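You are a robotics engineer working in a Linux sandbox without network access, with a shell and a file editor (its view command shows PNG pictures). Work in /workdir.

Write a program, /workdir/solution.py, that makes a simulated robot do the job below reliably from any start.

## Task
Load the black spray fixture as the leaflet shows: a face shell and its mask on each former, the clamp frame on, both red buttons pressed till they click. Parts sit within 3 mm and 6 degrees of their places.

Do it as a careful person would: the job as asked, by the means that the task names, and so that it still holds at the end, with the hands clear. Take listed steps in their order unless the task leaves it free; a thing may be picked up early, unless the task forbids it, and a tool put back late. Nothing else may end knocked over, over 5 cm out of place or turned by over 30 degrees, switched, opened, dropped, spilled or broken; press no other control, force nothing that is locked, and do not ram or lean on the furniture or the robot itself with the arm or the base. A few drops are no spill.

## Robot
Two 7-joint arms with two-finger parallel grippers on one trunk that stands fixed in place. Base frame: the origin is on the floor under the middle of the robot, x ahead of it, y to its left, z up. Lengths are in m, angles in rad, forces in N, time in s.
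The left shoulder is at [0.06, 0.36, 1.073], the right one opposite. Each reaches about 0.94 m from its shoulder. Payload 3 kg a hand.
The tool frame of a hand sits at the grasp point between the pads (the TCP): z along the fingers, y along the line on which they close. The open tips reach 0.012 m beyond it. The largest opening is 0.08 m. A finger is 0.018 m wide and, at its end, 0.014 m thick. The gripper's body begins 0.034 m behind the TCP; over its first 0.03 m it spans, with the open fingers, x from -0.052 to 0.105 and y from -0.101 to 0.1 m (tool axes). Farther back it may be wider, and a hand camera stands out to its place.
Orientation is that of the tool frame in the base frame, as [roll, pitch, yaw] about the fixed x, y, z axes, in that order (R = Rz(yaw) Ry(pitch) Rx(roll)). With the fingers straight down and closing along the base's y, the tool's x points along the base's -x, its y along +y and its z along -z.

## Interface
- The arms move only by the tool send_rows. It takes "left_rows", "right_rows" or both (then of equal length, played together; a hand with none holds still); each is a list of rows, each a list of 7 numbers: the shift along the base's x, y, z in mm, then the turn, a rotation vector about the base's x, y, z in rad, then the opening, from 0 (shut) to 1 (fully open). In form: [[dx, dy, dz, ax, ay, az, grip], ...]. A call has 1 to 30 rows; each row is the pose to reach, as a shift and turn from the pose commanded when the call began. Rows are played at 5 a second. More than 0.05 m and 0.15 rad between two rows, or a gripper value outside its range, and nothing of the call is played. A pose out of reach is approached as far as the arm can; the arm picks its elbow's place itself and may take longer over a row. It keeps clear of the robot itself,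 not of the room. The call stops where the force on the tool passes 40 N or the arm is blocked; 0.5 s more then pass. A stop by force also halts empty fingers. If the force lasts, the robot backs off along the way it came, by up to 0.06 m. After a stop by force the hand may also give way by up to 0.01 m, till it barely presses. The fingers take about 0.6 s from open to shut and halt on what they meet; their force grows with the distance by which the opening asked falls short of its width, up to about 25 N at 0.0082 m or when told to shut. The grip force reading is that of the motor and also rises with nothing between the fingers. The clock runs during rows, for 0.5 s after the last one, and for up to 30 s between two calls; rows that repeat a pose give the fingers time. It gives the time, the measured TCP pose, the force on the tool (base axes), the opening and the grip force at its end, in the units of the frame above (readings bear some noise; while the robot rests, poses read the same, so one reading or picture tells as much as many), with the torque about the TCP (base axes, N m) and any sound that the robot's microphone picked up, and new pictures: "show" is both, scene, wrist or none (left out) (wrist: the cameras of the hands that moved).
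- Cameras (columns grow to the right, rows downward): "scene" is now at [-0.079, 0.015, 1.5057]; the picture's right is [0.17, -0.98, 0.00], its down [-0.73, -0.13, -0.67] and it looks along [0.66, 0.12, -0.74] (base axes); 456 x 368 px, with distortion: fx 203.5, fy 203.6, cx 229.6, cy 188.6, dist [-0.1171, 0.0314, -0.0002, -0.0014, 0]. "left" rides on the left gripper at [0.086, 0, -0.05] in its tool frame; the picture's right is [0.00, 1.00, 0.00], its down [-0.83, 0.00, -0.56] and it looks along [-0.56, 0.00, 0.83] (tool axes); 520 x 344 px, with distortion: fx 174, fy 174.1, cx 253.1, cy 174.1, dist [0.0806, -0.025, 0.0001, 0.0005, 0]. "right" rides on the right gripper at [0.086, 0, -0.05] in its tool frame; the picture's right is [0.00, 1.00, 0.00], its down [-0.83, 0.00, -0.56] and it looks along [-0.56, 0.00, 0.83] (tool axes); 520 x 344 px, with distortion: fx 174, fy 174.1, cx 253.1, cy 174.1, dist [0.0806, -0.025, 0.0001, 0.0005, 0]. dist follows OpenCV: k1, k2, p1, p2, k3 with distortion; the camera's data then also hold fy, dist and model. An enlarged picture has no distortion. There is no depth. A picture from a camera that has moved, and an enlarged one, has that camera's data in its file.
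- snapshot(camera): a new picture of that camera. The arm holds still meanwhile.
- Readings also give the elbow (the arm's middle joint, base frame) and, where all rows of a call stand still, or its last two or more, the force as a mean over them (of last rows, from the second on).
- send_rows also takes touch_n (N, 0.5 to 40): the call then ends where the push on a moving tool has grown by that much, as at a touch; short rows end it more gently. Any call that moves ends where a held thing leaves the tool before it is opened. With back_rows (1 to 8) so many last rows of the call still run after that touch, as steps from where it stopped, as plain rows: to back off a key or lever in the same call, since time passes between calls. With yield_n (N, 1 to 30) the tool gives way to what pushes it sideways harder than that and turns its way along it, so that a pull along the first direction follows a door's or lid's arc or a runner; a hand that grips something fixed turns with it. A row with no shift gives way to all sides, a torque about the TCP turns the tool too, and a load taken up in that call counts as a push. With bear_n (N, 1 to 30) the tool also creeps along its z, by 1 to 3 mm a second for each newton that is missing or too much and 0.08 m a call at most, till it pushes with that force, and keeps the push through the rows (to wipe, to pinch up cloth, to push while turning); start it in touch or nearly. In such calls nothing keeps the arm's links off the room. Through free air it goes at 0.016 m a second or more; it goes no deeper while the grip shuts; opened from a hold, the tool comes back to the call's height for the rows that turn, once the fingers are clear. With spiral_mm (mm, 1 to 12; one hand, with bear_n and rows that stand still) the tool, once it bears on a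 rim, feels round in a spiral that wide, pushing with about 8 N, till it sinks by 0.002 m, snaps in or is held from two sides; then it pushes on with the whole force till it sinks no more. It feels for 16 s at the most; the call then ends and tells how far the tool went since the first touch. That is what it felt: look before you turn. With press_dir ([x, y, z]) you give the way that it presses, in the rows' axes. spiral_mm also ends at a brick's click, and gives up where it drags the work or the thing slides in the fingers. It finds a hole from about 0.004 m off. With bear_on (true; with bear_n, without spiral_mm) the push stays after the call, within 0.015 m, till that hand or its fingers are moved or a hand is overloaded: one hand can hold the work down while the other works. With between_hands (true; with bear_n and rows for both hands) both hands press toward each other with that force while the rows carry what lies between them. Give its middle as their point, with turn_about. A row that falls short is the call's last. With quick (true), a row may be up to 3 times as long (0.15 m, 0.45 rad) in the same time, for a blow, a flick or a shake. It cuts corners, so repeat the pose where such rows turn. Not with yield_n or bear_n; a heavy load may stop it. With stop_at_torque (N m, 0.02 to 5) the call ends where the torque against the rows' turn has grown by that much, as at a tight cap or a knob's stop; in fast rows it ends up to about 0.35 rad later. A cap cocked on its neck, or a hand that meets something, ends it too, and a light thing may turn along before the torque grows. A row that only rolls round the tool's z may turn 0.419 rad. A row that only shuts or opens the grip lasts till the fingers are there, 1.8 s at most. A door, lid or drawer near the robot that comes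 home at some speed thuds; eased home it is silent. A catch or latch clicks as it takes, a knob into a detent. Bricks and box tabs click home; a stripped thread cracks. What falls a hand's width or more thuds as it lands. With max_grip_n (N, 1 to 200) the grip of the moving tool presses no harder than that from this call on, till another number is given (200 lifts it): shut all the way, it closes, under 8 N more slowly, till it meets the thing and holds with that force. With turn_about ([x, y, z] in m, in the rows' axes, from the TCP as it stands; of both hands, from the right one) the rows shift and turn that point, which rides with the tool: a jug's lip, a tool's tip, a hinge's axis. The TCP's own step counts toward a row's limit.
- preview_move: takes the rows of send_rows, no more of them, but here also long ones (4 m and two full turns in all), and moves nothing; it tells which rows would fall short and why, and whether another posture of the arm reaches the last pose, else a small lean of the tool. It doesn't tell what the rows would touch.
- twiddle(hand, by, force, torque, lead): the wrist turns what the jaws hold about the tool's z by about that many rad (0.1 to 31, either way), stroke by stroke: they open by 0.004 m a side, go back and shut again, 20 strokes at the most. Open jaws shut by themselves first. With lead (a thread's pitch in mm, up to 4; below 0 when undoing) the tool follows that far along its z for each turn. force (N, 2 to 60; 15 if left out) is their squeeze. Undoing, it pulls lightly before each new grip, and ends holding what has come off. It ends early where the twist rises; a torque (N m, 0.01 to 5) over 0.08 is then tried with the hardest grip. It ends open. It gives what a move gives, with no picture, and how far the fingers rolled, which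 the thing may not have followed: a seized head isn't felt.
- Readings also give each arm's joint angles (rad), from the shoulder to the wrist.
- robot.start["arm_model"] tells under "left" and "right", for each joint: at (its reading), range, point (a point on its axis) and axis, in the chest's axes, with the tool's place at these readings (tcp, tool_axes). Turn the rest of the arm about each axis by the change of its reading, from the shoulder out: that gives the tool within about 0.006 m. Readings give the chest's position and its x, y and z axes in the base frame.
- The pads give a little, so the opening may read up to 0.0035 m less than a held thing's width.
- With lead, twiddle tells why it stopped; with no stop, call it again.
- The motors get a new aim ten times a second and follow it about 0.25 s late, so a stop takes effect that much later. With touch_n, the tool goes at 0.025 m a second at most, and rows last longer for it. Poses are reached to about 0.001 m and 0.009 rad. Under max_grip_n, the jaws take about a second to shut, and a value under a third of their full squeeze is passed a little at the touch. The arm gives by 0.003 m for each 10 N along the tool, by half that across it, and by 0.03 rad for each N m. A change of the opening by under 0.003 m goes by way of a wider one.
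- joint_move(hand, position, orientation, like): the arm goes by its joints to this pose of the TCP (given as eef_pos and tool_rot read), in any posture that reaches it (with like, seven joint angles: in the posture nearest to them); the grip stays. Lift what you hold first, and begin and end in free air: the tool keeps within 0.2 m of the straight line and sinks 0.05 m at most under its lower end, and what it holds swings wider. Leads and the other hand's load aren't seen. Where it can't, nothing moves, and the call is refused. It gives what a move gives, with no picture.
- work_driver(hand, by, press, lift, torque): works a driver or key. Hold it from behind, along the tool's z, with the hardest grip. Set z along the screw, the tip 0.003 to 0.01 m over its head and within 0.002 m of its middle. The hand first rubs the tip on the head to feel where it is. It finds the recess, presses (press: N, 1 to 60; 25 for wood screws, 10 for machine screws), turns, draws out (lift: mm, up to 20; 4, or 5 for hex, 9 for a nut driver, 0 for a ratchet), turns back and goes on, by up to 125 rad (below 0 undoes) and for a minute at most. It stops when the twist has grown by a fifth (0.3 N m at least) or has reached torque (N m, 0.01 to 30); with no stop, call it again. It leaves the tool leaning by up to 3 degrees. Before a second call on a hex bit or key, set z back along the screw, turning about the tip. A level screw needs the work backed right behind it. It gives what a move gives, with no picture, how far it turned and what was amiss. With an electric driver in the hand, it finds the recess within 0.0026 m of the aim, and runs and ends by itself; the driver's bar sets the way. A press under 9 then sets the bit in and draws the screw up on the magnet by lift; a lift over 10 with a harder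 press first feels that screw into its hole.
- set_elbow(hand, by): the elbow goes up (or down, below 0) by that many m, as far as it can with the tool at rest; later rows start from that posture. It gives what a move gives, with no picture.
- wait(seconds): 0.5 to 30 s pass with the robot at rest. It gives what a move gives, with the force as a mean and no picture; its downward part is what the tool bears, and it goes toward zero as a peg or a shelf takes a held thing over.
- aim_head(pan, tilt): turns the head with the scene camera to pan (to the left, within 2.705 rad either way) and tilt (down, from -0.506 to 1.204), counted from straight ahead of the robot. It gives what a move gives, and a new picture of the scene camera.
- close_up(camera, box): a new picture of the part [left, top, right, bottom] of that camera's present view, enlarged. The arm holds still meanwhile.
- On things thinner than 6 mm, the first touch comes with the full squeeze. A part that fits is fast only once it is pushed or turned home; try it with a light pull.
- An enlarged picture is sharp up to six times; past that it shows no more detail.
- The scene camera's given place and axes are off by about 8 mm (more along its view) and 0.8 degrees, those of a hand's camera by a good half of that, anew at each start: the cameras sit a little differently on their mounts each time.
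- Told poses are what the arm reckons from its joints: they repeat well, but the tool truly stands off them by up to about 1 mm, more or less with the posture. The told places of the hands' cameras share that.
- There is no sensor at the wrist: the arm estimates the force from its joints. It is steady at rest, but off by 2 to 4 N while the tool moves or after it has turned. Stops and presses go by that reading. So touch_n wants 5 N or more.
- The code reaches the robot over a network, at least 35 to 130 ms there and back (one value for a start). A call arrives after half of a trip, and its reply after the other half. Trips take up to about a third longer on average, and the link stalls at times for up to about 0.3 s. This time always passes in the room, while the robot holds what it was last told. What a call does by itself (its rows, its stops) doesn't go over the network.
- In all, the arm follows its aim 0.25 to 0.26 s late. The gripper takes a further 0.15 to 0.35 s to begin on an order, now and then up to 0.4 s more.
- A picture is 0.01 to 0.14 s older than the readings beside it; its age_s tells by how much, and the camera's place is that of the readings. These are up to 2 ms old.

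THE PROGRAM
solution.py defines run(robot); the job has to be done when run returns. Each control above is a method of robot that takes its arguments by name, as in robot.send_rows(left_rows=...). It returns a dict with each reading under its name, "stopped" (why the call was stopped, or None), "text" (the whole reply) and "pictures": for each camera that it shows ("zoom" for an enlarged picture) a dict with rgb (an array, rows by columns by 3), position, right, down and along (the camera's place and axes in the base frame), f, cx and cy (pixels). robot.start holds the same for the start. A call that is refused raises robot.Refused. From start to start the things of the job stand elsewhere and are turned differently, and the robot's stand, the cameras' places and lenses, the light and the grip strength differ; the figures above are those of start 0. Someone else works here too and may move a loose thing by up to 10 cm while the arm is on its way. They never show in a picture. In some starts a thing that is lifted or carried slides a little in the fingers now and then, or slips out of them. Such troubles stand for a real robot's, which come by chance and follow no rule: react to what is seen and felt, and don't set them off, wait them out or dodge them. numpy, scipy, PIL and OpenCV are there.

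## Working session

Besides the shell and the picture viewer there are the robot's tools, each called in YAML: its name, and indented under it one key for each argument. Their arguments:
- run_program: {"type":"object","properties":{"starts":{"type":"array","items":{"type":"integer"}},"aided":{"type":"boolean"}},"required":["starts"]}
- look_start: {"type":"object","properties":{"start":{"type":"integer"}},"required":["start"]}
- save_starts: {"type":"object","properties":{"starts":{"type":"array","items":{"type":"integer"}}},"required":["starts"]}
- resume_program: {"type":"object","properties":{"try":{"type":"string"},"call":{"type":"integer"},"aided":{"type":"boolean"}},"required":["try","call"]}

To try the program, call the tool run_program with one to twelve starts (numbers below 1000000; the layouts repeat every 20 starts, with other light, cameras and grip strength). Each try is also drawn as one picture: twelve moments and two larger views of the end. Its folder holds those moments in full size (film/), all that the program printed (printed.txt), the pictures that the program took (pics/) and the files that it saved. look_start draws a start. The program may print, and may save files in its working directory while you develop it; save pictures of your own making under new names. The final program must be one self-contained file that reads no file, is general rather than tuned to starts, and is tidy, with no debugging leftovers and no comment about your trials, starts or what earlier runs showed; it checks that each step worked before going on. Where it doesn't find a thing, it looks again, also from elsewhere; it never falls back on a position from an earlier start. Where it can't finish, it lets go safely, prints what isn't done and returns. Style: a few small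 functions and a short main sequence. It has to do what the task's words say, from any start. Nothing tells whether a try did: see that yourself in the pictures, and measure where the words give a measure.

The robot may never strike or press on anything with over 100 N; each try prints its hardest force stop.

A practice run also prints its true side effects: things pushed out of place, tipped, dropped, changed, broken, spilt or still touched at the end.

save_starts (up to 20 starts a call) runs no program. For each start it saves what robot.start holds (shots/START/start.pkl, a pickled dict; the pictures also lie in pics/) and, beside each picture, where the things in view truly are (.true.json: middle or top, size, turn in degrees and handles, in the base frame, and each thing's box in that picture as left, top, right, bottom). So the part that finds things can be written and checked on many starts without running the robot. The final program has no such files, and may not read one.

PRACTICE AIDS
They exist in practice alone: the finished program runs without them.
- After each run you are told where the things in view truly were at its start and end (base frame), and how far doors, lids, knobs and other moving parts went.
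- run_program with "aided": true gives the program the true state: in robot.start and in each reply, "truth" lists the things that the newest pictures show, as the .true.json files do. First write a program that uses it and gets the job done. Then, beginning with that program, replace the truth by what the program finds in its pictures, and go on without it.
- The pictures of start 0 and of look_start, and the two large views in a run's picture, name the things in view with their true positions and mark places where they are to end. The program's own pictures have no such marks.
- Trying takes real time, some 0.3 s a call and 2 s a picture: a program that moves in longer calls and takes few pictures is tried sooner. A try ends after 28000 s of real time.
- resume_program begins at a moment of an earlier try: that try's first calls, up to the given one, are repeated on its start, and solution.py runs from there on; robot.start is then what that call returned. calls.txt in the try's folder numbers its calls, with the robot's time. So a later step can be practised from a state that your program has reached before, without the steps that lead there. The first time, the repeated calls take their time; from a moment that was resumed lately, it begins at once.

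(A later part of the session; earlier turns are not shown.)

```bash
cd /workdir/dev; cat src/e_parts.py src/f_handle.py
```

```text
# ---------------------------------------------------------------- finding the parts

TILES = [(x, y) for x in (-0.14, 0.17) for y in (-0.29, 0.01, 0.31)]     # beside the fixture, covering the bench


def middle_of(kind, T):
    return pose(apply(T, kind.shape.middle))


def around(kind, T, margin):
    """The corners of a box that holds a part, with a margin."""
    return patch(T, *(kind.shape.half + margin))


def has_colour(view, kind, T):
    return norm(view.colour(kind.shape, T) - kind.colour) < 0.45


def likeness(views, kind, T, others=()):
    return min(match(view, kind.shape, T, others) * has_colour(view, kind, T) for view in views)


def is_new(bench, kind, T):
    return all(norm(middle_of(kind, T) - middle_of(kind, p.pose)) > 0.7 * min(kind.shape.half)
               for p in bench.parts if p.kind.name == kind.name)


def scan(view, kind, middle, span, step, keep, tilt=(0, 0)):
    """Scored poses within a span of the middle that have the edges and the colour of a part with this tilt."""
    turn = 2 * np.pi / (kind.symmetry if norm(tilt) in FLAT else 1)
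    yaws = np.linspace(0, turn, max(1, int(turn * kind.shape.radius / step / 1.5)), endpoint=False)
    tumble = pose(kind.shape.middle, tilt=tilt) @ pose(-kind.shape.middle)
    return [hit for hit in search(view, kind.shape, middle, (span, span), step, yaws, keep, tumble)
            if has_colour(view, kind, hit[1])]


def resting(bench, kind, T):
    """A seen pose, put flat on what is under it if it nearly is."""
    flat = pose((*T[:2, 3], bench.on_bench(0, 0)[2, 3] if kind in TRAYS else bench.floor(T)), yaw_of(T))
    return flat if kind.shape.moved(T, flat) < 6 * MM else T


def spot(views, kind, guess, span, others=()):
    """The pose of a part within a span of a guess, or None. It keeps the guess's height and tilt if they fit."""
    score = partial(likeness, views, kind, others=others)
    guesses = [guess] + [T for _, T in scan(views[-1], kind, guess, span, 2 * MM, 2)]
    if kind in (EYE_MASK, MOUTH_MASK):
        guesses += [T @ pose(yaw=np.pi) for T in guesses[1:2]]
    level = max((locate(kind.shape, views, T, (5 * MM, 0.3 * MM, 0.007, 0.1), others=others)[0] for T in guesses), key=score)
    free, _ = locate(kind.shape, views, level, (5 * MM, 4 * MM, 0.1, 0.1), others=others)
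    best = free if score(free) > score(level) + 0.1 else level
    return best if score(best) > 0.5 else None


def views_of(bench, arm, kind, points):
    """The hand's view of a part; the frame's ends are out of its sight, so the head looks too."""
    views = [arm.look(points)]
    if kind is FRAME:
        views.append(bench.overlook(points))
        views[1].blockers.append((hand_shape(round(arm.width / MM)), inv(views[1].pose) @ arm.at))
    return views


def hand_view(bench, points, aside=0.0):
    """A view of these points from high above, by the hand that is nearer to them."""
    arm = min(bench.arms, key=lambda a: norm(a.shoulder - points.mean(0)))
    x, y, _ = apply(inv(bench.fixture), points.mean(0))
    park(bench, *(a for a in bench.arms if a is not arm))
    travel(bench, arm, bench.on_bench(np.clip(x, -0.2, 0.08), np.clip(y, -0.35, 0.24) + aside, 0.2))
    return arm.look(points)


def overview(bench, look):
    """Views that cover the bench, each with its middle."""
    park(bench, *bench.arms)
    return [(T, look(patch(T, 0.2, 0.21))) for T in (bench.on_bench(x, y) for x, y in TILES)]


def hints(tiles, kind, tilts):
    """Distinct rough poses of a part in these views, the likeliest first, each with the view."""
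    step, kept = 3 * MM if kind.shape.radius < 0.1 else 4.5 * MM, []
    hits = [(*hit, view) for T, view in tiles for tilt in tilts
            for hit in scan(view, kind, raised(T, kind.lies_at), 0.16, step, 10, tilt)]
    for _, T, view in sorted(hits, key=lambda hit: -hit[0])[:150]:
        if all(kind.shape.moved(T, other) > 2.5 * step for other, _ in kept):
            kept.append((T, view))
    return kept


def confirm(bench, kind, T):
    """Note a loose part if the head sees it close to this pose."""
    if bench.lacks(kind) and is_new(bench, kind, T):
        T = spot([bench.overlook(around(kind, T, 25 * MM))], kind, resting(bench, kind, T), 10 * MM)
        if T is not None and is_new(bench, kind, T):
            bench.parts.append(Part(kind, T))


def survey(bench):
    """Find the parts as they were laid out, and keep these first views."""
    bench.first = overview(bench, bench.overlook)
    for kind in KINDS:
        for T, _ in hints(bench.first, kind, [(0, 0)])[:10]:
            confirm(bench, kind, T)
    for _, view in bench.first:
        view.ignore(bench.things())


def triangulate(views, kind, T, eye):
    """Fit a rough pose, whose distance from the eye is in doubt, to other views."""
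    ray = unit(eye - T[:3, 3])
    T = max((pose(ray * way) @ T for way in np.arange(-12, 80, 4) * MM),
            key=lambda T: sum(match(view, kind.shape, T, blur=1.5 * MM) for view in views))
    return locate(kind.shape, views, T, (6 * MM, 6 * MM, 0.25, 0.25), (4, 3, 3, 2, *WIDTHS))[0]


def can_rest(bench, kind, T):
    """Whether a pose is neither inside something nor up in the air."""
    points = apply(T, kind.shape.points)
    gap = min(shape.gap(apply(inv(where), points)) for shape, where in bench.things())
    height = points[:, 2].min() - bench.on_bench(0, 0)[2, 3]
    return min(gap, height) > -3 * MM and (gap < 3 * MM or height < 18 * MM)


def hunt(bench, kind, tiles):
    """Find parts that were moved or fell, however they lie, by two closer views of each likely place."""
    ways = np.arange(6 if kind.symmetry == 1 else 1) * np.pi / 3
    tilts = [(0, 0), (np.pi, 0)] + [(t * np.cos(way), t * np.sin(way)) for t in (0.5, SQUARE, 2.6) for way in ways]
    for _, view in tiles:
        view.ignore(bench.things())
    rest = hints(tiles, kind, tilts if kind.shape.radius < 0.1 else tilts[:1])
    for _ in range(5):
        if not rest or not bench.lacks(kind):
            return
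        place = middle_of(kind, rest[0][0])
        here, rest = ([h for h in rest if (apart(middle_of(kind, h[0]), place) < 20 * MM) == near] for near in (True, False))
        views = [hand_view(bench, patch(place, *kind.shape.radius + (0.05, 0.03)), s * 0.06) for s in BOTH]
        score = partial(likeness, views, kind, others=bench.things())
        fits = [triangulate(views, kind, T, view.pose[:3, 3]) for T, view in here[:14]]
        fits = [T for T in fits if score(T) > 0.58 and can_rest(bench, kind, T) and is_new(bench, kind, T)]
        if fits:
            bench.parts.append(Part(kind, max(fits, key=score)))


def review(bench):
    """See that the loose parts are where they were, and hunt for the others: from the head, then from the hands."""
    last = [p for p in bench.parts if not p.seated and not (bench.hold and p is bench.hold.part)]
    bench.parts = [p for p in bench.parts if p.seated]
    for part in last:
        confirm(bench, part.kind, part.pose)
    for kind in filter(bench.lacks, KINDS):
        tiles = overview(bench, bench.overlook)
        for (_, view), (_, first) in zip(tiles, bench.first):
            view.compare(first)
        hunt(bench, kind, tiles)
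        if bench.lacks(kind):
            hunt(bench, kind, overview(bench, partial(hand_view, bench)))


def free_spot(bench, kind):
    """The barest place before the fixture, within reach of both arms."""
    park(bench, *bench.arms)
    spots = [bench.on_bench(x, y, 3 * MM) for x in (-0.13, -0.16, -0.19) for y in np.linspace(-0.16, 0.04, 11)]
    view = bench.overlook(np.vstack([around(kind, T, 40 * MM) for T in spots]))
    edges = norm(edge_field(view, 2.0), axis=2)
    dx, dy = kind.shape.half + 30 * MM
    floor = np.reshape(np.meshgrid(np.linspace(-dx, dx, 40), np.linspace(-dy, dy, 40), 0), (3, -1)).T
    return min(spots, key=lambda T: sample(edges, view.pixels(apply(inv(view.pose) @ T, floor))[None]).mean())


# ---------------------------------------------------------------- handling

GAP = 8 * MM                 # how much wider than a part the open jaws stand
MEETING = (0.45, 0, 0.96)    # where the hands pass a part
PLAY = np.array([3 * MM, 1.5 * MM, 2 * MM, 0.006, 0.05, 0.02])     # of a part between the pads, in the hand's frame


@dataclass(eq=False)
class Hold:
    """A way to take a part from its origin to a goal; hand is the hand's pose in the part's frame."""
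    arm: Arm
    part: Part
    grasp: Grasp
    hand: np.ndarray
    origin: np.ndarray
    goal: np.ndarray
    shut: bool = False


def awkwardness(bench, arm, part, hand, opening):
    """The cost of a hand pose at a part, from the room round the hand and the arm's posture."""
    if not arm.reaches(hand):
        return np.inf
    room = min(apply(hand, hand_points(opening))[:, 2].min() - bench.on_bench(0, 0)[2, 3],
               clearance(hand, opening, bench.things(but=part)), clearance(hand, opening, bench.furniture) / 4 - MM)
    if room < 0.5 * MM:
        return np.inf
    return (3 * max(0, 1 - room / (4 * MM)) + 2 * max(0, 0.25 - arm.roll_margin(hand))
            + 10 * max(0, arm.stretch(hand) - 0.62) + 0.15 * abs(yaw_of(hand)))


def choose(bench, parts, goals, use, last):
    """The best way to take one of these parts to one of these goals, or None; the last choice is favoured."""
    best, least = None, np.inf
    for grasp, part, arm in product(sorted(parts[0].kind.grasps, key=lambda g: g.flaw), parts, bench.arms):
        cost = grasp.flaw + 0.3 * (apart(part.pose, arm.at) > 0.3)
        cost -= 1.5 * (last is not None and (arm, part, grasp) == (last.arm, last.part, last.grasp))
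        if grasp.use <= use and cost < least:
            cost += awkwardness(bench, arm, part, part.pose @ grasp.pose, grasp.width + GAP)
            for goal in goals:
                if cost < least and (total := cost + awkwardness(bench, arm, part, goal @ grasp.pose, grasp.width + GAP)) < least:
                    best, least = Hold(arm, part, grasp, grasp.pose, part.pose, goal), total
    return best


def approach(bench, parts, goals, use):
    """Bring a hand just over one of the parts, looking at it on the way; None if no grasp for that use will do."""
    hold, low = None, False
    for _ in range(8):
        hold = choose(bench, parts, goals, use, hold)
        if hold is None:
            return None
        arm, part, hand = hold.arm, hold.part, hold.part.pose @ hold.hand
        bench.hold = hold
        over = apart(inv(hand) @ arm.at, np.eye(4)) < 15 * MM and norm((arm.at - hand)[:3, :3]) < 0.3
        if over and low:
            return hold
        park(bench, *(a for a in bench.arms if a is not arm))
        arm.opening, low = min(hold.grasp.width + GAP, FULL_OPENING), over
        if low:
            arm.go(backed(hand, 24 * MM), step=0.02)
        else:
            travel(bench, arm, backed(hand, 75 * MM))
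        views = views_of(bench, arm, part.kind, around(part.kind, part.pose, 20 * MM))
        seen = spot(views, part.kind, resting(bench, part.kind, part.pose), 16 * MM, bench.things(but=part))
        if seen is None:
            raise Trouble(f"a {part.kind.name} is not where it was")
        if apart(seen, part.pose) < 7 * MM:     # an error of the overview, which its neighbours share
            for other in bench.parts:
                if other is not part and not other.seated and apart(other.pose, seen) < 0.16:
                    other.pose = pose((*(seen - part.pose)[:2, 3], 0)) @ other.pose
        part.pose = seen
    raise Trouble("the hand did not get over a part")


def grip(hold):
    """Lower the hand round the part and shut it."""
    arm, hand = hold.arm, hold.part.pose @ hold.hand
    arm.go(backed(hand, 20 * MM), step=8 * MM)
    if not arm.move(hand, step=2.5 * MM, touch_n=6):
        if (inv(hand) @ arm.at)[2, 3] > 8 * MM:
            raise Trouble(f"a finger met something beside the {hold.part.kind.name}")
        arm.go(backed(arm.at, MM))
    arm.jaws(0)
    if abs(arm.width - hold.grasp.width) > 5 * MM:
        raise Trouble(f"the grip missed the {hold.part.kind.name}")
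    hold.hand, hold.shut = backed(hold.hand, (inv(hand) @ arm.at)[2, 3]), True


def carry(bench, hold, goal):
    """Take the held part to a pose, no higher on the way than the things under it demand."""
    arm, cell, origin = hold.arm, 4 * MM, bench.fixture[:2, 3] - 1.0
    heights = np.full((500, 500), bench.on_bench(0, 0, 19 * MM)[2, 3])     # over mat and paint masks too

    def cells(points):
        return tuple(((points[:, :2] - origin) / cell).astype(int).T)

    for shape, T in bench.things(but=hold.part):
        np.maximum.at(heights, cells(apply(T, shape.points)), apply(T, shape.points)[:, 2])
    heights = maximum_filter(heights, 7)
    outline = hold.part.kind.shape.points
    load = np.vstack([apply(inv(hold.hand), np.vstack([outline, outline * (0.5, 0.5, 1)])), hand_points(arm.width)])
    hands = [arm.at, *arm.path(arm.at, route(bench, arm, goal @ hold.hand), 15 * MM)]
    lows = [T[2, 3] + (heights[cells(apply(T, load))] - apply(T, load)[:, 2]).max() + 5 * MM for T in hands]
    arm.go(*(raised(T, z - T[2, 3]) for T, z in zip(hands, maximum_filter(lows, 3))), goal @ hold.hand, step=16 * MM)


def measure(bench, hold):
    """See how the held part lies to the fixture and correct the grasp to suit; gives the largest change."""
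    arm, part, kind = hold.arm, hold.part, hold.part.kind
    guess = arm.at @ inv(hold.hand)
    views = views_of(bench, arm, kind, np.vstack([around(kind, guess, 8 * MM), patch(hold.goal, 0.05, 0.045)]))
    for view in views:
        others = bench.seated() + [(kind.shape, guess)]
        seen, found = locate(FIXTURE, [view], bench.fixture, (1.5 * MM, MM, 0.003, 0.004), others=others)
        if found < 0.4:
            raise Trouble("the fixture is not in view")
        view.pose = bench.fixture @ inv(seen) @ view.pose

    def held(x):
        return arm.at @ nudge(x) @ inv(hold.hand)

    small, large = (fit(kind.shape, views, lambda x: [inv(v.pose) @ held(x) for v in views], play, widths)[0]
                    for play, widths in ((PLAY, WIDTHS), (PLAY * (2, 1, 2, 3, 3, 5), (6, 5, 4, 3, *WIDTHS))))
    slid = match(views[0], kind.shape, held(large)) > match(views[0], kind.shape, held(small)) + 0.08
    hold.hand = hold.hand @ inv(nudge(large if slid else small))
    part.pose = arm.at @ inv(hold.hand)
    if match(views[0], kind.shape, part.pose) < 0.5:
        raise Trouble(f"the {kind.name} is not in the hand as it was gripped")
    return kind.shape.moved(guess, part.pose)


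def lower(hold):
    """Push the lined-up part down to its seat; tells whether it got there."""
    arm, stroke = hold.arm, hold.part.kind.stroke
    home = hold.goal @ hold.hand
    if arm.move(raised(home, stroke - 5 * MM), step=1.2 * MM, touch_n=8):
        arm.move(raised(home, -1.5 * MM), step=2.5 * MM, touch_n=12)
    return (arm.at - home)[2, 3] < 2 * MM


def release(hold):
    hold.part.pose, hold.shut = hold.arm.at @ inv(hold.hand), False
    hold.arm.jaws(hold.grasp.width + GAP)
    hold.arm.go(backed(hold.arm.at, 35 * MM), step=8 * MM)


def seat(bench, hold):
    """Carry the held part over its place, line it up and put it on."""
    arm, kind = hold.arm, hold.part.kind
    hover = raised(hold.goal, kind.stroke + 7 * MM)
    carry(bench, hold, hover)
    for _ in range(6):
        if measure(bench, hold) < 2.5 * MM:
            arm.settle(raised(hover, -4.5 * MM) @ hold.hand, kind.shape.radius)
            if lower(hold):
                return release(hold)
        arm.go(raised(arm.at, (hover @ hold.hand - arm.at)[2, 3]), hover @ hold.hand, step=4 * MM)
    raise Trouble(f"the {kind.name} did not go on")


def set_down(bench, hold):
    """Put the held part down at its goal on the bench."""
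    carry(bench, hold, raised(hold.goal, 16 * MM))
    hold.arm.move(raised(hold.goal, -6 * MM) @ hold.hand, step=2 * MM, touch_n=6)
    release(hold)


def hand_over(bench, hold, place):
    """Pass a part that is held from below to the other hand; gives that hand's hold, bound for the place."""
    giver, part = hold.arm, hold.part
    taker, side = next(a for a in bench.arms if a is not giver), np.sign(giver.shoulder[1])
    give = pose(MEETING, tilt=(-side * SQUARE, 0))
    part.pose = give @ inv(hold.hand)

    def cost(grasp):
        hand = part.pose @ grasp.pose
        room = clearance(hand, grasp.width + GAP, [(hand_shape(round(giver.width / MM)), give)])
        return grasp.flaw + 10 * grasp.use + 100 * (room < 2 * MM) + 5 * hand[2, 0]

    grasp = min(part.kind.grasps, key=cost)
    take = part.pose @ grasp.pose
    taken = Hold(taker, part, grasp, grasp.pose, *[place @ pose(yaw=-yaw_of(grasp.pose))] * 2)
    taker.opening = min(grasp.width + GAP, FULL_OPENING)
    for arm, hand in ((giver, give), (taker, take)):
        aside = backed(hand, 0.14)
        travel(bench, arm, pose(aside[:3, 3], yaw_of(aside)))
        arm.go(aside, backed(hand, 0.04 * (arm is taker)))
    guess = giver.at @ inv(hold.hand)
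    views = [arm.look(around(part.kind, guess, 15 * MM)) for arm in (giver, taker)]
    part.pose, _ = locate(part.kind.shape, views, guess, (4 * MM, 3 * MM, 0.1, 0.15), (5, 4, 3, 3, *WIDTHS))
    grip(taken)
    bench.hold = taken
    giver.jaws(hold.grasp.width + GAP)
    giver.go(backed(give, 0.04), backed(give, 0.14), step=0.02)
    park(bench, giver)
    taker.go(pose(taker.at[:3, 3]))
    return taken


def press(bench, button):
    """Push a button down with the shut fingertips till it has clicked."""
    arm = min(bench.arms, key=lambda a: apart(a.at, button.pose))
    top = pose(apply(button.pose, (0, 0, 34 * MM)), yaw_of(arm.at))
    arm.jaws(0)
    travel(bench, arm, raised(top, 10 * MM))
    for force in (18, 32):
        arm.settle(raised(top, 4 * MM), 0)
        arm.move(raised(top, -6 * MM - force * 0.4 * MM), step=1.2 * MM, touch_n=force)
        arm.go(raised(top, 20 * MM), step=0.01)
        if sum(a.clicks for a in bench.arms) > sum(p.seated and p.kind is BUTTON for p in bench.parts):
            return
    raise Trouble("a button did not click")
```

```bash
cd /workdir/dev; cat src/g_job.py; cat t_dbg.py quiet.py t_drop.py; cat build.sh lab.py st.py ov.py lg.sh; ls
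```

```text
# ---------------------------------------------------------------- the job

def relay(bench, parts):
    """Put one of the parts down upright in the open, from where it can be taken to its place."""
    kind = parts[0].kind
    place = free_spot(bench, kind)
    turned = [place @ pose(yaw=yaw) for yaw in np.arange(-2, 2.1, 0.5)]
    tipped = [T @ pose(tilt=(0.4 * np.cos(way), 0.4 * np.sin(way))) for T in turned[::2] for way in np.arange(8) * np.pi / 4]
    tipped = [raised(T, place[2, 3] - apply(T, kind.shape.corners)[:, 2].min()) for T in tipped]
    inverted = [p.pose for p in parts if p.pose[2, 2] < 0]
    for goals, use in (([place], SEATING), (turned, MOVING), (tipped, MOVING), (inverted, FLIPPING)):
        if hold := approach(bench, parts, goals, use):
            grip(hold)
            set_down(bench, hand_over(bench, hold, place) if hold.grasp.use == FLIPPING else hold)
            hold.part.pose = pose((*hold.part.pose[:2, 3], place[2, 3]), yaw_of(hold.part.pose))
            return [hold.part]
    raise Trouble(f"no hand can take the {kind.name}")


def put_on(bench, kind, y):
    """Put a part of this kind on its place, and see that it sits. One that lies on the fixture goes first."""
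    parts = [p for p in bench.loose(kind) if FIXTURE.gap(apply(inv(bench.fixture) @ p.pose, kind.shape.points)) < 20 * MM]
    parts, places = parts or bench.loose(kind), bench.places(kind, y)
    if not parts:
        raise Trouble(f"no {kind.name} was found")
    hold = approach(bench, parts, places, SEATING) or approach(bench, relay(bench, parts), places, SEATING)
    if hold is None:
        raise Trouble(f"no hand can take the {kind.name} to its place")
    grip(hold)
    seat(bench, hold)
    views = views_of(bench, hold.arm, kind, around(kind, hold.goal, 10 * MM))
    seen = spot(views, kind, hold.goal, 4 * MM, bench.things(but=hold.part))
    if seen is None or not bench.sits(Part(kind, seen), y):
        raise Trouble(f"the {kind.name} does not sit right")
    hold.part.pose = hold.goal
    return hold.part


def load(bench, kind, y):
    """Do one step of the leaflet; tells whether a part had to be brought for it."""
    there = next((p for p in bench.loose(kind) if bench.sits(p, y)), None)
    part = there or put_on(bench, kind, y)
    if kind is BUTTON:
        press(bench, part)
    part.seated = True
    return there is None


def inspect(bench):
    """See from the head that the parts on the fixture are still there, but for shells under their masks."""
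    park(bench, *bench.arms)
    view = bench.overlook(patch(bench.fixture, 0.07, 0.19))
    seated = [p for p in bench.parts if p.seated]
    for part in seated:
        covered = part.kind is SHELL and sum(apart(p.pose, part.pose) < 10 * MM for p in seated) > 1
        if not covered and match(view, part.kind.shape, part.pose, bench.things(but=part), blur=MM) < 0.35:
            bench.parts.remove(part)
            raise Trouble(f"a {part.kind.name} is no longer in its place")


def let_go(bench):
    """Take the empty hands away, and put back what is held."""
    hold = bench.hold
    if hold:
        hold.shut &= hold.arm.width > 3 * MM
    busy = hold.arm if hold and hold.shut else None
    for arm in bench.arms:
        if arm is not busy and not is_parked(arm):
            arm.jaws(max(arm.opening, arm.width + GAP))
            arm.move(backed(arm.at, 35 * MM), step=0.01)
            park(bench, arm)
    if busy:
        hold.goal = hold.origin
        set_down(bench, hold)
        park(bench, busy)


def work(bench):
    """Load the parts layer by layer; after a mishap, let go and look for them anew."""
    for attempt in range(12):
        try:
            if attempt or any(map(bench.lacks, KINDS)):
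                let_go(bench)
                review(bench)
            for _, layer in groupby(bench.to_do(), key=lambda step: step[0].seat):
                if sum(load(bench, kind, y) for kind, y in layer):
                    inspect(bench)
            return
        except (Trouble, bench.robot.Refused) as trouble:
            print("Trouble:", trouble)
            if bench.hold:
                bench.hold.grasp.flaw += 1


def run(robot):
    bench = Bench(robot)
    try:
        park(bench, *bench.arms)
        find_fixture(bench)
        calibrate(bench)
        find_furniture(bench)
        survey(bench)
        work(bench)
        let_go(bench)
    except (Trouble, robot.Refused) as trouble:
        print("Giving up:", trouble)
    left = [kind.name for kind, _ in bench.to_do()]
    print("Not done: " + ", ".join(left) if left else "The fixture is loaded.")


# ---- development hooks
import time, pickle, os
np.set_printoptions(precision=2,suppress=True,linewidth=170)
T0=time.time(); os.makedirs('ov',exist_ok=True); NOV=[0]
SHAPES={id(k.shape):k.name for k in KINDS}; SHAPES.update({id(FIXTURE):'fixture',id(TRAYS[0].shape):'tray0',id(TRAYS[1].shape):'tray1',id(BOOTH):'booth',id(LEAFLET):'leaflet'})
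def say(*a): print('%4.0f'%(time.time()-T0),*a,flush=True)
def six(D): return '[%s|%s]'%(' '.join('%.1f'%v for v in D[:3,3]/MM),' '.join('%.1f'%v for v in np.degrees(Rotation.from_matrix(D[:3,:3]).as_rotvec())))
def where(T): return '(%.4f %.4f %.4f y%.0f t%.1f)'%(*T[:3,3],np.degrees(yaw_of(T)),np.degrees(norm(tilt_of(T))))
def keep(tag,v,items,others=()):
    NOV[0]+=1
    d=dict(v.__dict__); d['rgb']=v.rgb.astype(np.uint8); d['heed']=np.uint8(v.heed); d['blockers']=[(next((o for o in range(0,82) if hand_shape(o) is s),None),T) for s,T in v.blockers]
    pickle.dump((tag,d,[(SHAPES[id(s)],T) for s,T in items],[(SHAPES[id(s)],T) for s,T in others]),open('ov/%03d_%s.pkl'%(NOV[0],tag),'wb'))
    return NOV[0]
_spot=spot
def spot(views,kind,guess,span,others=()):
    T=_spot(views,kind,guess,span,others)
    n=[keep('spot',view,[(kind.shape,guess if T is None else T)],others) for view in views]
    say(n,'spot',kind.name,'NONE '+where(guess) if T is None else where(T)+' d'+six(inv(guess)@T)+' m%.2f'%min(match(v,kind.shape,T,others) for v in views))
    return T
_views_of=views_of; LASTV=[None]
def views_of(*a):
    LASTV[0]=_views_of(*a); return LASTV[0]
_measure=measure
def measure(bench,hold):
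    g=hold.hand
    try: return _measure(bench,hold)
    finally:
        P=hold.arm.at@inv(hold.hand); sh=hold.part.kind.shape
        n=[keep('meas',v,[(sh,P),(FIXTURE,bench.fixture)],bench.seated()) for v in LASTV[0]]
        say(n,'  meas shift',six(inv(hold.hand)@g),'part-goal',six(inv(hold.goal)@P),'m',' '.join('%.2f/%.2f'%(match(v,sh,P),match(v,FIXTURE,bench.fixture,bench.seated()+[(sh,P)])) for v in LASTV[0]))
_move=Arm.move
def move(self,*g,**o):
    ok=_move(self,*g,**o); r=self.reply
    snd=[l for l in r['text'].split('\n') if any(w in l.lower() for w in ('thud','sound','heard','crack'))]
    if not ok or snd or VERBOSE[0]: say('   move',self.side,'ok' if ok else 'STOP %s'%str(r['stopped']).replace('the force on the tool changed by as much as was asked; the commanded pose now lies on the row\'s line, as far along as the tool got','touch'),'miss',six(inv(g[-1])@self.at),'F',self.force,'w%.1f'%(self.width/MM),snd or '')
    return ok
Arm.move=move; VERBOSE=[0]
_lower=lower
def lower(hold):
    say('  before lower',six(inv(hold.goal)@hold.arm.at@inv(hold.hand)))
    r=_lower(hold); say('  lower',r,six(inv(hold.goal)@hold.arm.at@inv(hold.hand)),'F',hold.arm.force); return r
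_grip=grip
def grip(hold):
    say('grip',hold.part.kind.name,hold.arm.side,'grasp',six(hold.hand),'at',where(hold.part.pose))
    r=_grip(hold); say('  width %.1f'%(hold.arm.width/MM),'clock',hold.arm.reply['clock']); return r
_press=press
def press(*a):
    VERBOSE[0]=1
    try: return _press(*a)
    finally: VERBOSE[0]=0
_load=load; NL=[0]
def load(b,kind,y):
    NL[0]+=1; save_state(b,NL[0]); say('LOAD',NL[0],kind.name,y,'clock',max(a.reply['clock'] for a in b.arms)); return _load(b,kind,y)
_let_go=let_go
def let_go(b):
    save_state(b,'t%d'%NL[0]); say('LETGO clock',max(a.reply['clock'] for a in b.arms),[where(a.at) for a in b.arms]); return _let_go(b)
SH={v:k for k,v in SHAPES.items()}
def save_state(b,name):
    d=dict(F=b.fixture,furn=[T for s,T in b.furniture],corr=[a.correction for a in b.arms],hc=b.head_correction,head={k:v for k,v in b.head.__dict__.items()},parts=[(KINDS.index(p.kind),p.pose,p.seated) for p in b.parts],
           mount=[a.mount for a in b.arms],wide=[a.wide.__dict__ for a in b.arms],sh=[(a.shoulder,a.roll_range) for a in b.arms],clock=max(a.reply['clock'] for a in b.arms))
    pickle.dump(d,open('state_%s.pkl'%name,'wb'))
def load_state(robot,path):
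    d=pickle.load(open(path,'rb')); b=Bench.__new__(Bench); b.robot=robot; b.arms=[]; b.hold=None
    def mk(x): v=View.__new__(View); v.__dict__.update(x); v.heed=1; return v
    r=robot.wait(seconds=0.5)
    for i,side in enumerate(('left','right')):
        a=Arm.__new__(Arm); a.robot,a.side=robot,side; a.shoulder,a.roll_range=d['sh'][i]; a.clicks=0; a.read(r); a.opening=a.width; a.wide=mk(d['wide'][i]); a.mount=d['mount'][i]; a.correction=d['corr'][i]; b.arms.append(a)
    b.head=mk(d['head']); b.head_correction=d['hc']; b.fixture=d['F']; b.furniture=list(zip((BOOTH,LEAFLET),d['furn'])); b.parts=[Part(KINDS[k],T,s) for k,T,s in d['parts']]
    first=os.path.dirname(path)+'/first.pkl'
    b.first=[]
    for T,w in (pickle.load(open(first,'rb')) if os.path.exists(first) else []):
        v=mk(w); v.rgb=np.float32(v.rgb); v.heed=np.float32(w['heed']); b.first.append((T,v))
    return b
_survey=survey
def survey(b):
    _survey(b); pickle.dump([(T,dict(v.__dict__,rgb=np.uint8(v.rgb),heed=np.uint8(v.heed))) for T,v in b.first],open('first.pkl','wb'))
_hand_view=hand_view; HV=[]
def hand_view(*a):
    v=_hand_view(*a); HV.append(v); return v
_triangulate=triangulate; TRI=[]
def triangulate(views,kind,T,eye):
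    R=_triangulate(views,kind,T,eye)
    if not TRI or TRI[-1][0][0] is not views[0]: TRI.append((views,[]))
    TRI[-1][1].append((likeness(views,kind,R),R,T,eye)); return R
_hunt=hunt
def hunt(b,kind,tiles):
    say('HUNT',kind.name,'hand' if tiles[0][1].blockers else 'head'); TRI.clear(); n=len(b.parts); th=b.things()
    _hunt(b,kind,tiles)
    for views,fits in TRI:
        f=sorted([(likeness(views,kind,x[1],th),*x[1:]) for x in fits],key=lambda x:-x[0]); ns=[keep('hunt',v,[(kind.shape,f[0][1])],b.things()[:n+1]) for v in views]
        pickle.dump(fits,open('ov/fits%03d.pk'%ns[0],'wb'))
        say(ns,'  place',where(f[0][1]),' '.join('%.2f@%.0f/%.0f'%(x[0],np.degrees(norm(tilt_of(x[1]))),np.degrees(yaw_of(x[1]))) for x in f[:8]))
    say('  hunted',[where(p.pose) for p in b.parts[n:]])
_hints=hints; NH=[0]
def hints(tiles,kind,tilts):
    r=_hints(tiles,kind,tilts)
    if len(tilts)>1: say('  tiles',[keep('tile',v,[(kind.shape,T) for T,w in r[:20] if w is v]) for _,v in tiles])
    return r
_relay=relay
def relay(b,parts): say('RELAY'); return _relay(b,parts)
_hand_over=hand_over
def hand_over(b,hold,place):
    global locate
    L=locate
    def locate(shape,views,guess,*a,**k):
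        T,f=L(shape,views,guess,*a,**k); say([keep('ho',v,[(shape,T)]) for v in views],'  handover fit',six(inv(guess)@T),'%.2f'%f,[round(float(match(v,shape,T)),2) for v in views]); return T,f
    try: return _hand_over(b,hold,place)
    finally: locate=L
_inspect=inspect
def inspect(b):
    global match
    M=match; out=[]; V=[]
    def match(v,shape,*a,**k): r=M(v,shape,*a,**k); out.append('%s %.2f'%(SHAPES[id(shape)][:5],r)); V[:]=[v]; return r
    try: return _inspect(b)
    finally: match=M; say('INSPECT',[keep('insp',v,b.seated()) for v in V],*out)
_choose=choose
def choose(*a):
    t=time.time(); r=_choose(*a)
    if time.time()-t>3: say('  choose took %.0f s'%(time.time()-t))
    return r


import builtins
_log=open('log.txt','w')
def say(*a): builtins.print('%4.0f'%(time.time()-T0),*a,flush=True,file=_log)
def print(*a): say(*a); builtins.print(*[str(x)[:130] for x in a])

RNG=np.random.default_rng(int(time.time()*1000)%100000); DROPS=[0]
PDROP={'face shell':0.15,'brass eye mask':0.35,'steel mouth mask':0.35,'clamp frame':0.4,'red button':0.4}
_carry=carry
def carry(b,hold,goal):
    arm=hold.arm
    if DROPS[0]>=3 or hold.origin is hold.goal or FIXTURE.gap(apply(inv(b.fixture),[hold.goal[:3,3]]))>0.03 or RNG.random()>PDROP[hold.part.kind.name]: return _carry(b,hold,goal)
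    DROPS[0]+=1
    def go(*goals,**o):
        del arm.go
        ps=arm.path(arm.at,goals,o['step']); k=RNG.integers(3,len(ps)); 
        if k>3: arm.move(*ps[:k-3],step=0.02)
        rows=[[*((T-arm.at)[:3,3]/MM),*Rotation.from_matrix(T[:3,:3]@arm.at[:3,:3].T).as_rotvec(),0 if i<1 else 1] for i,T in enumerate(ps[k-3:k+3])]
        arm.read(b.robot.send_rows(**{arm.side+'_rows':np.array(rows).tolist()})); say('DROP',hold.part.kind.name,k,len(ps),where(arm.at))
        arm.opening=0.08; arm.move(raised(arm.at,0.02)); arm.jaws(0)
        raise Trouble('injected drop')
    arm.go=go
    return _carry(b,hold,goal)
#!/bin/bash
# build.sh [tail]: core (+ a development tail) -> solution.py
cd /workdir/dev; cat src/[a-z]_*.py > core.py
if [ -n "$1" ]; then cat core.py "$1" > ../solution.py; else cp core.py ../solution.py; fi
python3 -m py_compile ../solution.py
import re,pickle,glob,sys,time,json
from core import *
from mont import mont
np.set_printoptions(precision=3,suppress=True,linewidth=170)
NAMES={'white face shell':SHELL,'brass eye mask':EYE_MASK,'steel mouth mask':MOUTH_MASK,'blue clamp frame':FRAME,'red clamp button':BUTTON}
HALF={SHELL:.0085,EYE_MASK:.011,MOUTH_MASK:.011,FRAME:.007,BUTTON:.011}
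def truths():
    out={};cur=None
    for l in open('/workdir/dev/truths.txt'):
        if l.startswith('START'): cur=out.setdefault(int(l.split()[1]),[]);continue
        m=re.match(r'\s+(.*?) \[(.*?)\] \[(.*?)\] (\S+) ',l)
        if m and m[1] in NAMES:
            k=NAMES[m[1]];p=np.array(eval(m[2]));p[2]-=HALF[k]
            cur.append((k,pose(p,np.radians(float(m[4])+90))))
    return out
TR=truths()
def mkview(d):
    v=View.__new__(View);v.__dict__.update(d);v.heed=np.float32(d.get("heed",1));return v
def surveys():
    for f in sorted(glob.glob('/workdir/runs/*/survey.pkl')):
        n=int(f.split('start')[1].split('/')[0]);d=pickle.load(open(f,'rb'))
        yield n,d['F'],d['furn'],[(T,mkview(v)) for T,v in d['views']]
def draw(v,items,scale=2,others=()):
    im=cv2.resize(v.rgb[...,::-1].astype(np.uint8),None,fx=scale,fy=scale,interpolation=cv2.INTER_CUBIC)
    for n,(s,T) in enumerate(items):
        _,uv,_=v.project(s,inv(v.pose)@T,400,others)
        for u in uv: cv2.circle(im,tuple(np.round(((u+.5)*scale-.5)*16).astype(int)),16,[(0,255,0),(255,0,255),(0,255,255)][n%3],-1,cv2.LINE_AA,4)
    return im
BYNAME={k.name:k.shape for k in KINDS}; BYNAME.update(tray0=TRAYS[0].shape,tray1=TRAYS[1].shape); BYNAME.update(fixture=FIXTURE,booth=BOOTH,leaflet=LEAFLET)
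KIND={k.name:k for k in KINDS}
def loadov(run,n):
    f=glob.glob('/workdir/runs/%s*/ov/%03d_*.pkl'%(run,n))[0]
    tag,d,items,others=pickle.load(open(f,'rb'))
    d['rgb']=d['rgb'].astype(np.float32); d['blockers']=[(hand_shape(o),T) for o,T in d['blockers']]
    return mkview(d),[(BYNAME[s],T) for s,T in items],[(BYNAME[s],T) for s,T in others],[s for s,T in items]
def showov(run,ns,cols=3,w=520,h=374,raw=False):
    ims=[]
    for n in ns:
        v,items,others,_=loadov(run,n); im=draw(v,[] if raw else items,2,others); cv2.putText(im,str(n),(8,30),0,1,(0,255,255),2); ims.append(im)
    mont(ims,cols,w,h)
from lab import *
def state(path):
    d=pickle.load(open(path,'rb')); b=Bench.__new__(Bench); b.arms=[]; b.hold=b.wanted=None
    for i,side in enumerate(('left','right')):
        a=Arm.__new__(Arm); a.side=side; a.shoulder,a.roll_range=d['sh'][i]; a.at=rest_pose(a); b.arms.append(a)
    b.fixture=d['F']; b.furniture=list(zip((BOOTH,LEAFLET),d['furn'])); b.parts=[Part(KINDS[k],T,s) for k,T,s in d['parts']]
    return b
def six(D): return '[%s|%s]'%(' '.join('%.1f'%v for v in D[:3,3]/MM),' '.join('%.0f'%v for v in np.degrees(Rotation.from_matrix(D[:3,:3]).as_rotvec())))
def table(b,part,goal,lean=1,arms=(0,)):
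    for a in (b.arms[i] for i in arms):
        for g in part.kind.grasps:
            if g.use<=lean:
                H=part.pose@g.pose; o=g.width+GAP
                print(a.side,six(g.pose),'yaw %.0f flaw %.1f'%(np.degrees(yaw_of(H)),g.flaw),'reach',a.reaches(H),'margin %.2f'%a.roll_margin(H),'things %.1f furn %.1f'%(clearance(H,o,b.things(but=part))/MM,clearance(H,o,b.furniture)/MM),'awk %.1f + %.1f'%(awkwardness(b,a,part,H,o),awkwardness(b,a,part,goal@g.pose,o)))
from lab import *
a=sys.argv[1:]; raw='raw' in a; a=[x for x in a if x!='raw']
ns=list(map(int,a[1:])); c=min(len(ns),2 if len(ns)<=4 else 3)
showov(a[0],ns,c,780 if c<=2 else 520,540 if c<=2 else 374,raw)
#!/bin/bash
# lg.sh RUNPREFIX: mishaps of these tries
for d in /workdir/runs/$1*; do echo "== $(basename $d)"; grep -h "DROP\|Trouble\|place (\|hunted\|RELAY\|handover\|HUNT.*hand\|lower False\|took\|Giving\|Not done\|loaded\|thud" $d/log.txt | sed 's/(the readings are.*measured one//; s/; the commanded pose is now the measured one//; s/stopped in row//' | cut -c1-170 | uniq -f1 | head -${2:-40}; done
a.png
a1.png
a2.png
b.png
bak
base0.py
bo.py
build.sh
chg.py
core.py
cov.py
det0.py
det1.py
det2.py
det3.py
det4.py
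det5.py
det6.py
fitfix.py
fitfix2.py
fitparts.py
fixfit.pkl
fixfit2.pkl
h1.py
lab.py
leaf.py
lg.sh
mkfirst.py
mont.py
ov.py
p.out
quiet.py
sheet.py
sheet_scene.png
src
st.py
stats.py
sub.py
t_arm.py
t_dbg.py
t_drop.py
t_e.py
t_first.py
t_r.py
t_survey.py
tail.py
tail2.py
tmp.py
tmp2.py
truths.py
truths.txt
util.py
vis0.py
x.py
```

```bash
cd /workdir/dev; nproc; free -g | head -2; ./lg.sh 026 60 | cut -c1-200 | head -150
```

```text
2
               total        used        free      shared  buff/cache   available
Mem:               3           0           3           0           0           3
== 026_start24
 343 DROP brass eye mask 19 21 (0.5907 0.2209 0.8177 y-90 t0.1)
 344 Trouble: injected drop
 484 [48, 49]   place (0.5885 0.2082 0.7681 y-38 t10.3) 0.87@10/-38 0.46@23/-37 0.41@171/-133 0.31@174/-124 0.31@161/1 0.27@160/-79 0.27@12/144 0.18@155/-104
 484   hunted ['(0.5885 0.2082 0.7681 y-38 t10.3)']
 567   lower False [0.0 0.2 23.1|-0.1 -0.0 -0.2] F [ 0.6  1.2 -1. ]
 621 DROP steel mouth mask 29 31 (0.5505 0.0652 0.8271 y0 t0.4)
 624 Trouble: injected drop
 772 [73, 74]   place (0.5117 -0.1529 0.7745 y64 t148.8) 0.19@149/64 0.16@157/-12 0.10@152/118 0.00@90/-177 0.00@91/-1 0.00@95/132 0.00@94/119
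 773 [75, 76]   place (0.6007 0.0771 0.7711 y1 t19.8) 0.83@20/1 0.43@161/52 0.39@160/-121 0.20@94/17 0.19@89/-105 0.15@95/-167 0.10@98/-50 0.08@88/69
 773   hunted ['(0.6007 0.0771 0.7711 y1 t19.8)']
 831 RELAY
 844 Trouble: no hand can take the steel mouth mask
 950 [95, 96]   place (0.5987 0.5151 0.7533 y3 t0.7) 0.77@1/3 0.55@11/8 0.31@147/171 0.30@154/107 0.26@145/0 0.25@150/-71 0.23@97/-125 0.22@90/45
 950   hunted ['(0.5987 0.5151 0.7533 y3 t0.7)']
 952 RELAY
 964 Trouble: no hand can take the steel mouth mask
 999 RELAY
1009 Trouble: no hand can take the steel mouth mask
1112 [117, 118]   place (0.5983 0.5143 0.7545 y4 t0.5) 0.76@1/4 0.55@8/7 0.32@144/168 0.28@97/-125 0.28@16/9 0.25@156/99 0.24@166/132 0.22@94/40
1112   hunted ['(0.5983 0.5143 0.7545 y4 t0.5)']
1123 RELAY
1133 Trouble: no hand can take the steel mouth mask
1256 [131, 132]   place (0.5987 0.5151 0.7534 y3 t0.7) 0.77@1/3 0.54@12/7 0.31@143/176 0.27@145/-3 0.26@158/75 0.25@150/-72 0.23@165/126 0.23@94/43
1256   hunted ['(0.5987 0.5151 0.7534 y3 t0.7)']
1257 RELAY
1268 Trouble: no hand can take the steel mouth mask
1290 RELAY
1303 Trouble: no hand can take the steel mouth mask
1414 [151, 152]   place (0.5984 0.5145 0.7543 y4 t0.5) 0.75@1/4 0.54@10/7 0.31@142/171 0.27@149/-73 0.26@144/2 0.26@157/75 0.23@158/-91 0.23@101/-123
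1414   hunted ['(0.5984 0.5145 0.7543 y4 t0.5)']
1425 RELAY
1433 Trouble: no hand can take the steel mouth mask
1539 [165, 166]   place (0.5981 0.5144 0.7544 y4 t0.5) 0.76@1/4 0.76@0/4 0.30@102/-122 0.29@143/177 0.28@159/73 0.27@144/3 0.26@150/-73 0.25@18/9
1539   hunted ['(0.5981 0.5144 0.7544 y4 t0.5)']
1551 RELAY
1561 Trouble: no hand can take the steel mouth mask
1672 [179, 180]   place (0.5986 0.5151 0.7535 y3 t0.6) 0.75@1/3 0.55@11/8 0.31@145/174 0.27@153/-59 0.27@167/135 0.25@142/4 0.23@156/79 0.20@90/-130
1672   hunted ['(0.5986 0.5151 0.7535 y3 t0.6)']
1683 RELAY
1693 Trouble: no hand can take the steel mouth mask
1808 [193, 194]   place (0.5984 0.5143 0.7545 y4 t0.5) 0.77@0/4 0.32@144/167 0.30@15/9 0.28@150/-71 0.27@143/4 0.27@142/-13 0.25@97/-125 0.25@151/97
1808   hunted ['(0.5984 0.5143 0.7545 y4 t0.5)']
1820 RELAY
1830 Trouble: no hand can take the steel mouth mask
1830 Not done: steel mouth mask, clamp frame, red button, red button
== 026_start29
 265 DROP face shell 12 24 (0.5205 -0.0898 0.8364 y16 t0.1)
 267 Trouble: injected drop
 358 [43, 44]   place (0.5067 -0.1254 0.7579 y-8 t12.2) 0.75@12/-8 0.71@18/-7 0.69@19/-6 0.67@16/-15 0.65@17/-11 0.58@161/16 0.57@156/-6 0.43@151/-146
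 358   hunted ['(0.5067 -0.1254 0.7579 y-8 t12.2)']
 368 RELAY
 390 Trouble: a face shell is not where it was
 518 [65, 66]   place (0.5078 -0.1265 0.7579 y-7 t19.0) 0.72@19/-7 0.67@13/-14 0.66@15/-14 0.66@14/-11 0.62@15/-14 0.59@161/16 0.58@157/-9 0.52@28/-146
 518   hunted ['(0.5078 -0.1265 0.7579 y-7 t19.0)']
 525 RELAY
 541 Trouble: a face shell is not where it was
 641 [85, 86]   place (0.5070 -0.1267 0.7596 y-7 t18.6) 0.74@19/-7 0.70@10/-9 0.70@14/-14 0.66@15/-14 0.66@14/-10 0.62@153/-30 0.59@161/15 0.50@27/-145
 641   hunted ['(0.5070 -0.1267 0.7596 y-7 t18.6)']
 647 RELAY
 661 Trouble: a face shell is not where it was
 760 [104, 105]   place (0.5066 -0.1250 0.7584 y-8 t11.5) 0.73@12/-8 0.72@18/-6 0.70@19/-6 0.68@16/-14 0.60@22/-10 0.59@163/22 0.58@157/-3 0.53@29/-146
 760   hunted ['(0.5066 -0.1250 0.7584 y-8 t11.5)']
 779 Trouble: the face shell is not in the hand as it was gripped
 876 [124, 125]   place (0.5075 -0.1251 0.7569 y-7 t16.0) 0.75@16/-7 0.64@14/-14 0.64@15/-14 0.59@161/17 0.55@149/-89 0.52@23/-9 0.51@31/-147 0.45@38/103
 876   hunted ['(0.5075 -0.1251 0.7569 y-7 t16.0)']
 903 Trouble: the face shell is not in the hand as it was gripped
1017 [144, 145]   place (0.5083 -0.1255 0.7589 y-14 t16.9) 0.63@17/-14 0.62@15/-14 0.62@20/-11 0.62@14/-14 0.61@15/-14 0.54@171/-64 0.51@151/-106 0.40@23/-130
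1017   hunted ['(0.5083 -0.1255 0.7589 y-14 t16.9)']
1038 Trouble: the face shell is not in the hand as it was gripped
1126 [164, 165]   place (0.5088 -0.1264 0.7580 y-7 t17.1) 0.71@17/-7 0.66@16/-14 0.64@16/-14 0.64@16/-14 0.59@157/-10 0.57@168/-75 0.57@155/-88 0.46@37/-140
1126   hunted ['(0.5088 -0.1264 0.7580 y-7 t17.1)']
1140 Trouble: a face shell is not where it was
1241 [184, 185]   place (0.5089 -0.1258 0.7578 y-7 t15.4) 0.72@15/-7 0.71@17/-8 0.68@17/-8 0.66@16/-14 0.66@14/-14 0.59@162/15 0.56@25/-11 0.50@167/-104
1241   hunted ['(0.5089 -0.1258 0.7578 y-7 t15.4)']
1253 Trouble: a face shell is not where it was
1343 [203, 204]   place (0.5088 -0.1259 0.7580 y-6 t15.1) 0.77@15/-6 0.68@14/-8 0.67@15/-14 0.67@13/-14 0.65@15/-13 0.56@171/-49 0.47@152/137 0.45@22/-128
1343   hunted ['(0.5088 -0.1259 0.7580 y-6 t15.1)']
1358 Trouble: the face shell is not in the hand as it was gripped
1444 [223, 224]   place (0.5101 -0.1276 0.7557 y-7 t19.5) 0.72@20/-7 0.70@20/-7 0.59@14/-13 0.54@30/-146 0.52@155/-79 0.52@164/-61 0.48@20/-144 0.46@151/156
1444   hunted ['(0.5101 -0.1276 0.7557 y-7 t19.5)']
1452 RELAY
1490 Trouble: the hand did not get over a part
1582 [250, 251]   place (0.5094 -0.1271 0.7570 y-6 t19.5) 0.72@20/-6 0.67@15/-14 0.66@16/-14 0.59@157/-17 0.58@157/-12 0.47@166/-144 0.41@162/-135 0.39@21/-131
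1582   hunted ['(0.5094 -0.1271 0.7570 y-6 t19.5)']
1590 RELAY
1612 Trouble: a face shell is not where it was
1620 Not done: face shell, brass eye mask, brass eye mask, steel mouth mask, steel mouth mask, clamp frame, red button, red button
== 026_start34
 398 DROP brass eye mask 6 34 (0.5824 0.3857 0.8003 y90 t0.3)
 400 Trouble: injected drop
 558 [51, 52]   place (0.5991 0.4530 0.7543 y-1 t0.5) 0.83@1/-1 0.83@1/-1 0.29@17/179 0.28@155/-95 0.28@173/-122 0.26@161/11 0.23@27/-174 0.22@108/-133
 558   hunted ['(0.5991 0.4530 0.7543 y-1 t0.5)']
 754 DROP clamp frame 16 30 (0.5333 0.1161 0.8114 y-33 t0.4)
 756 Trouble: injected drop
 787 [74, 75]   place (0.5494 0.1198 0.7737 y81 t10.6) 0.83@11/81
 787   hunted ['(0.5494 0.1198 0.7737 y81 t10.6)']
 810 DROP clamp frame 11 16 (0.5171 0.1008 0.8284 y-90 t0.0)
 811 Trouble: injected drop
 841 [84, 85]   place (0.5049 0.1040 0.7886 y27 t2.1) 0.82@2/27 0.46@4/26
 841   hunted ['(0.5049 0.1040 0.7886 y27 t2.1)']
 976 Trouble: a red button is not where it was
1009 [109, 110]   place (0.7212 -0.1378 0.7494 y6 t0.4) 0.94@0/6 0.93@0/-112 0.64@179/80 0.50@86/-96 0.21@148/71 0.00@106/-91
1009   hunted ['(0.7212 -0.1378 0.7494 y6 t0.4)']
1064 The fixture is loaded.
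== 026_start35
 275 Trouble: the left arm was stopped ( 17 (left hand): the held thing left the tool)
 371 [40, 41]   place (0.5059 -0.0259 0.7538 y-81 t2.2) 0.94@2/-81 0.93@2/-81 0.93@2/-80 0.93@2/-81 0.93@2/-80 0.84@13/-79 0.71@21/-80 0.71@170/-121
 371   hunted ['(0.5059 -0.0259 0.7538 y-81 t2.2)']
 427 DROP face shell 13 19 (0.5952 -0.0038 0.8349 y-159 t0.4)
 429 Trouble: injected drop
 553 [63, 64]   place (0.5923 -0.0904 0.7570 y-16 t22.3) 0.81@22/-16 0.80@16/-16 0.76@151/-123 0.74@30/-12 0.73@159/-158 0.72@29/-15 0.70@160/-152 0.56@153/-1
 553   hunted ['(0.5923 -0.0904 0.7570 y-16 t22.3)']
 554 RELAY
 574 Trouble: the left arm was stopped ( 3 (left hand): the force on the tool passed its limit at 40 N )
 676 [81, 82]   place (0.5902 -0.0884 0.7550 y-17 t17.9) 0.81@18/-17 0.80@19/-18 0.76@153/-134 0.73@163/-97 0.72@30/-15 0.72@20/-13 0.65@149/112 0.56@31/120
 676   hunted ['(0.5855 -0.0905 0.7719 y-134 t153.1)']
 676 RELAY
 686 Trouble: no hand can take the face shell
 706 RELAY
 708 Trouble: no hand can take the face shell
 727 RELAY
 729 Trouble: no hand can take the face shell
 747 RELAY
 749 Trouble: no hand can take the face shell
 762 RELAY
 764 Trouble: no hand can take the face shell
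 775 RELAY
 777 Trouble: no hand can take the face shell
 792 RELAY
 794 Trouble: no hand can take the face shell
 807 RELAY
 809 Trouble: no hand can take the face shell
 821 RELAY
 822 Trouble: no hand can take the face shell
 822 Not done: face shell, brass eye mask, brass eye mask, steel mouth mask, steel mouth mask, clamp frame, red button, red button
== 026_start36
 136   choose took 3 s
 212 DROP face shell 32 33 (0.4964 0.1325 0.7955 y21 t0.5)
 214 Trouble: injected drop
 294 [37, 38]   place (0.4908 0.1335 0.7617 y0 t1.8) 0.96@2/0 0.77@20/-108 0.65@165/89 0.64@29/-114 0.64@165/-40 0.63@6/112 0.59@23/-112 0.58@21/-106
 294   hunted ['(0.4908 0.1335 0.7617 y0 t1.8)']
 317 Trouble: the left arm was stopped ( 22 (left hand): the held thing left the tool)
 411 [57, 58]   place (0.4568 0.0310 0.7663 y-21 t1.0) 0.95@1/-21 0.94@178/139 0.82@163/108 0.82@13/-21 0.79@17/-27 0.78@35/-23 0.78@148/136 0.77@20/-22
 411   hunted ['(0.4568 0.0310 0.7663 y-21 t1.0)']
 444   lower False [-0.3 0.2 13.3|0.3 -0.0 0.0] F [-0.5  0.2  1.1]
 453   lower False [0.2 0.2 14.0|-0.2 0.1 0.1] F [-0.3 -0.2  0.2]
 462   lower False [0.0 -0.6 13.9|0.3 -0.1 -0.1] F [-0.3 -0.3  0.4]
 471   lower False [-0.2 -0.5 13.8|0.0 0.2 0.0] F [-0.3  0.2  0.3]
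 479   lower False [0.8 -0.8 13.4|0.3 -0.3 0.1] F [-0.6 -0.3 -0.2]
```

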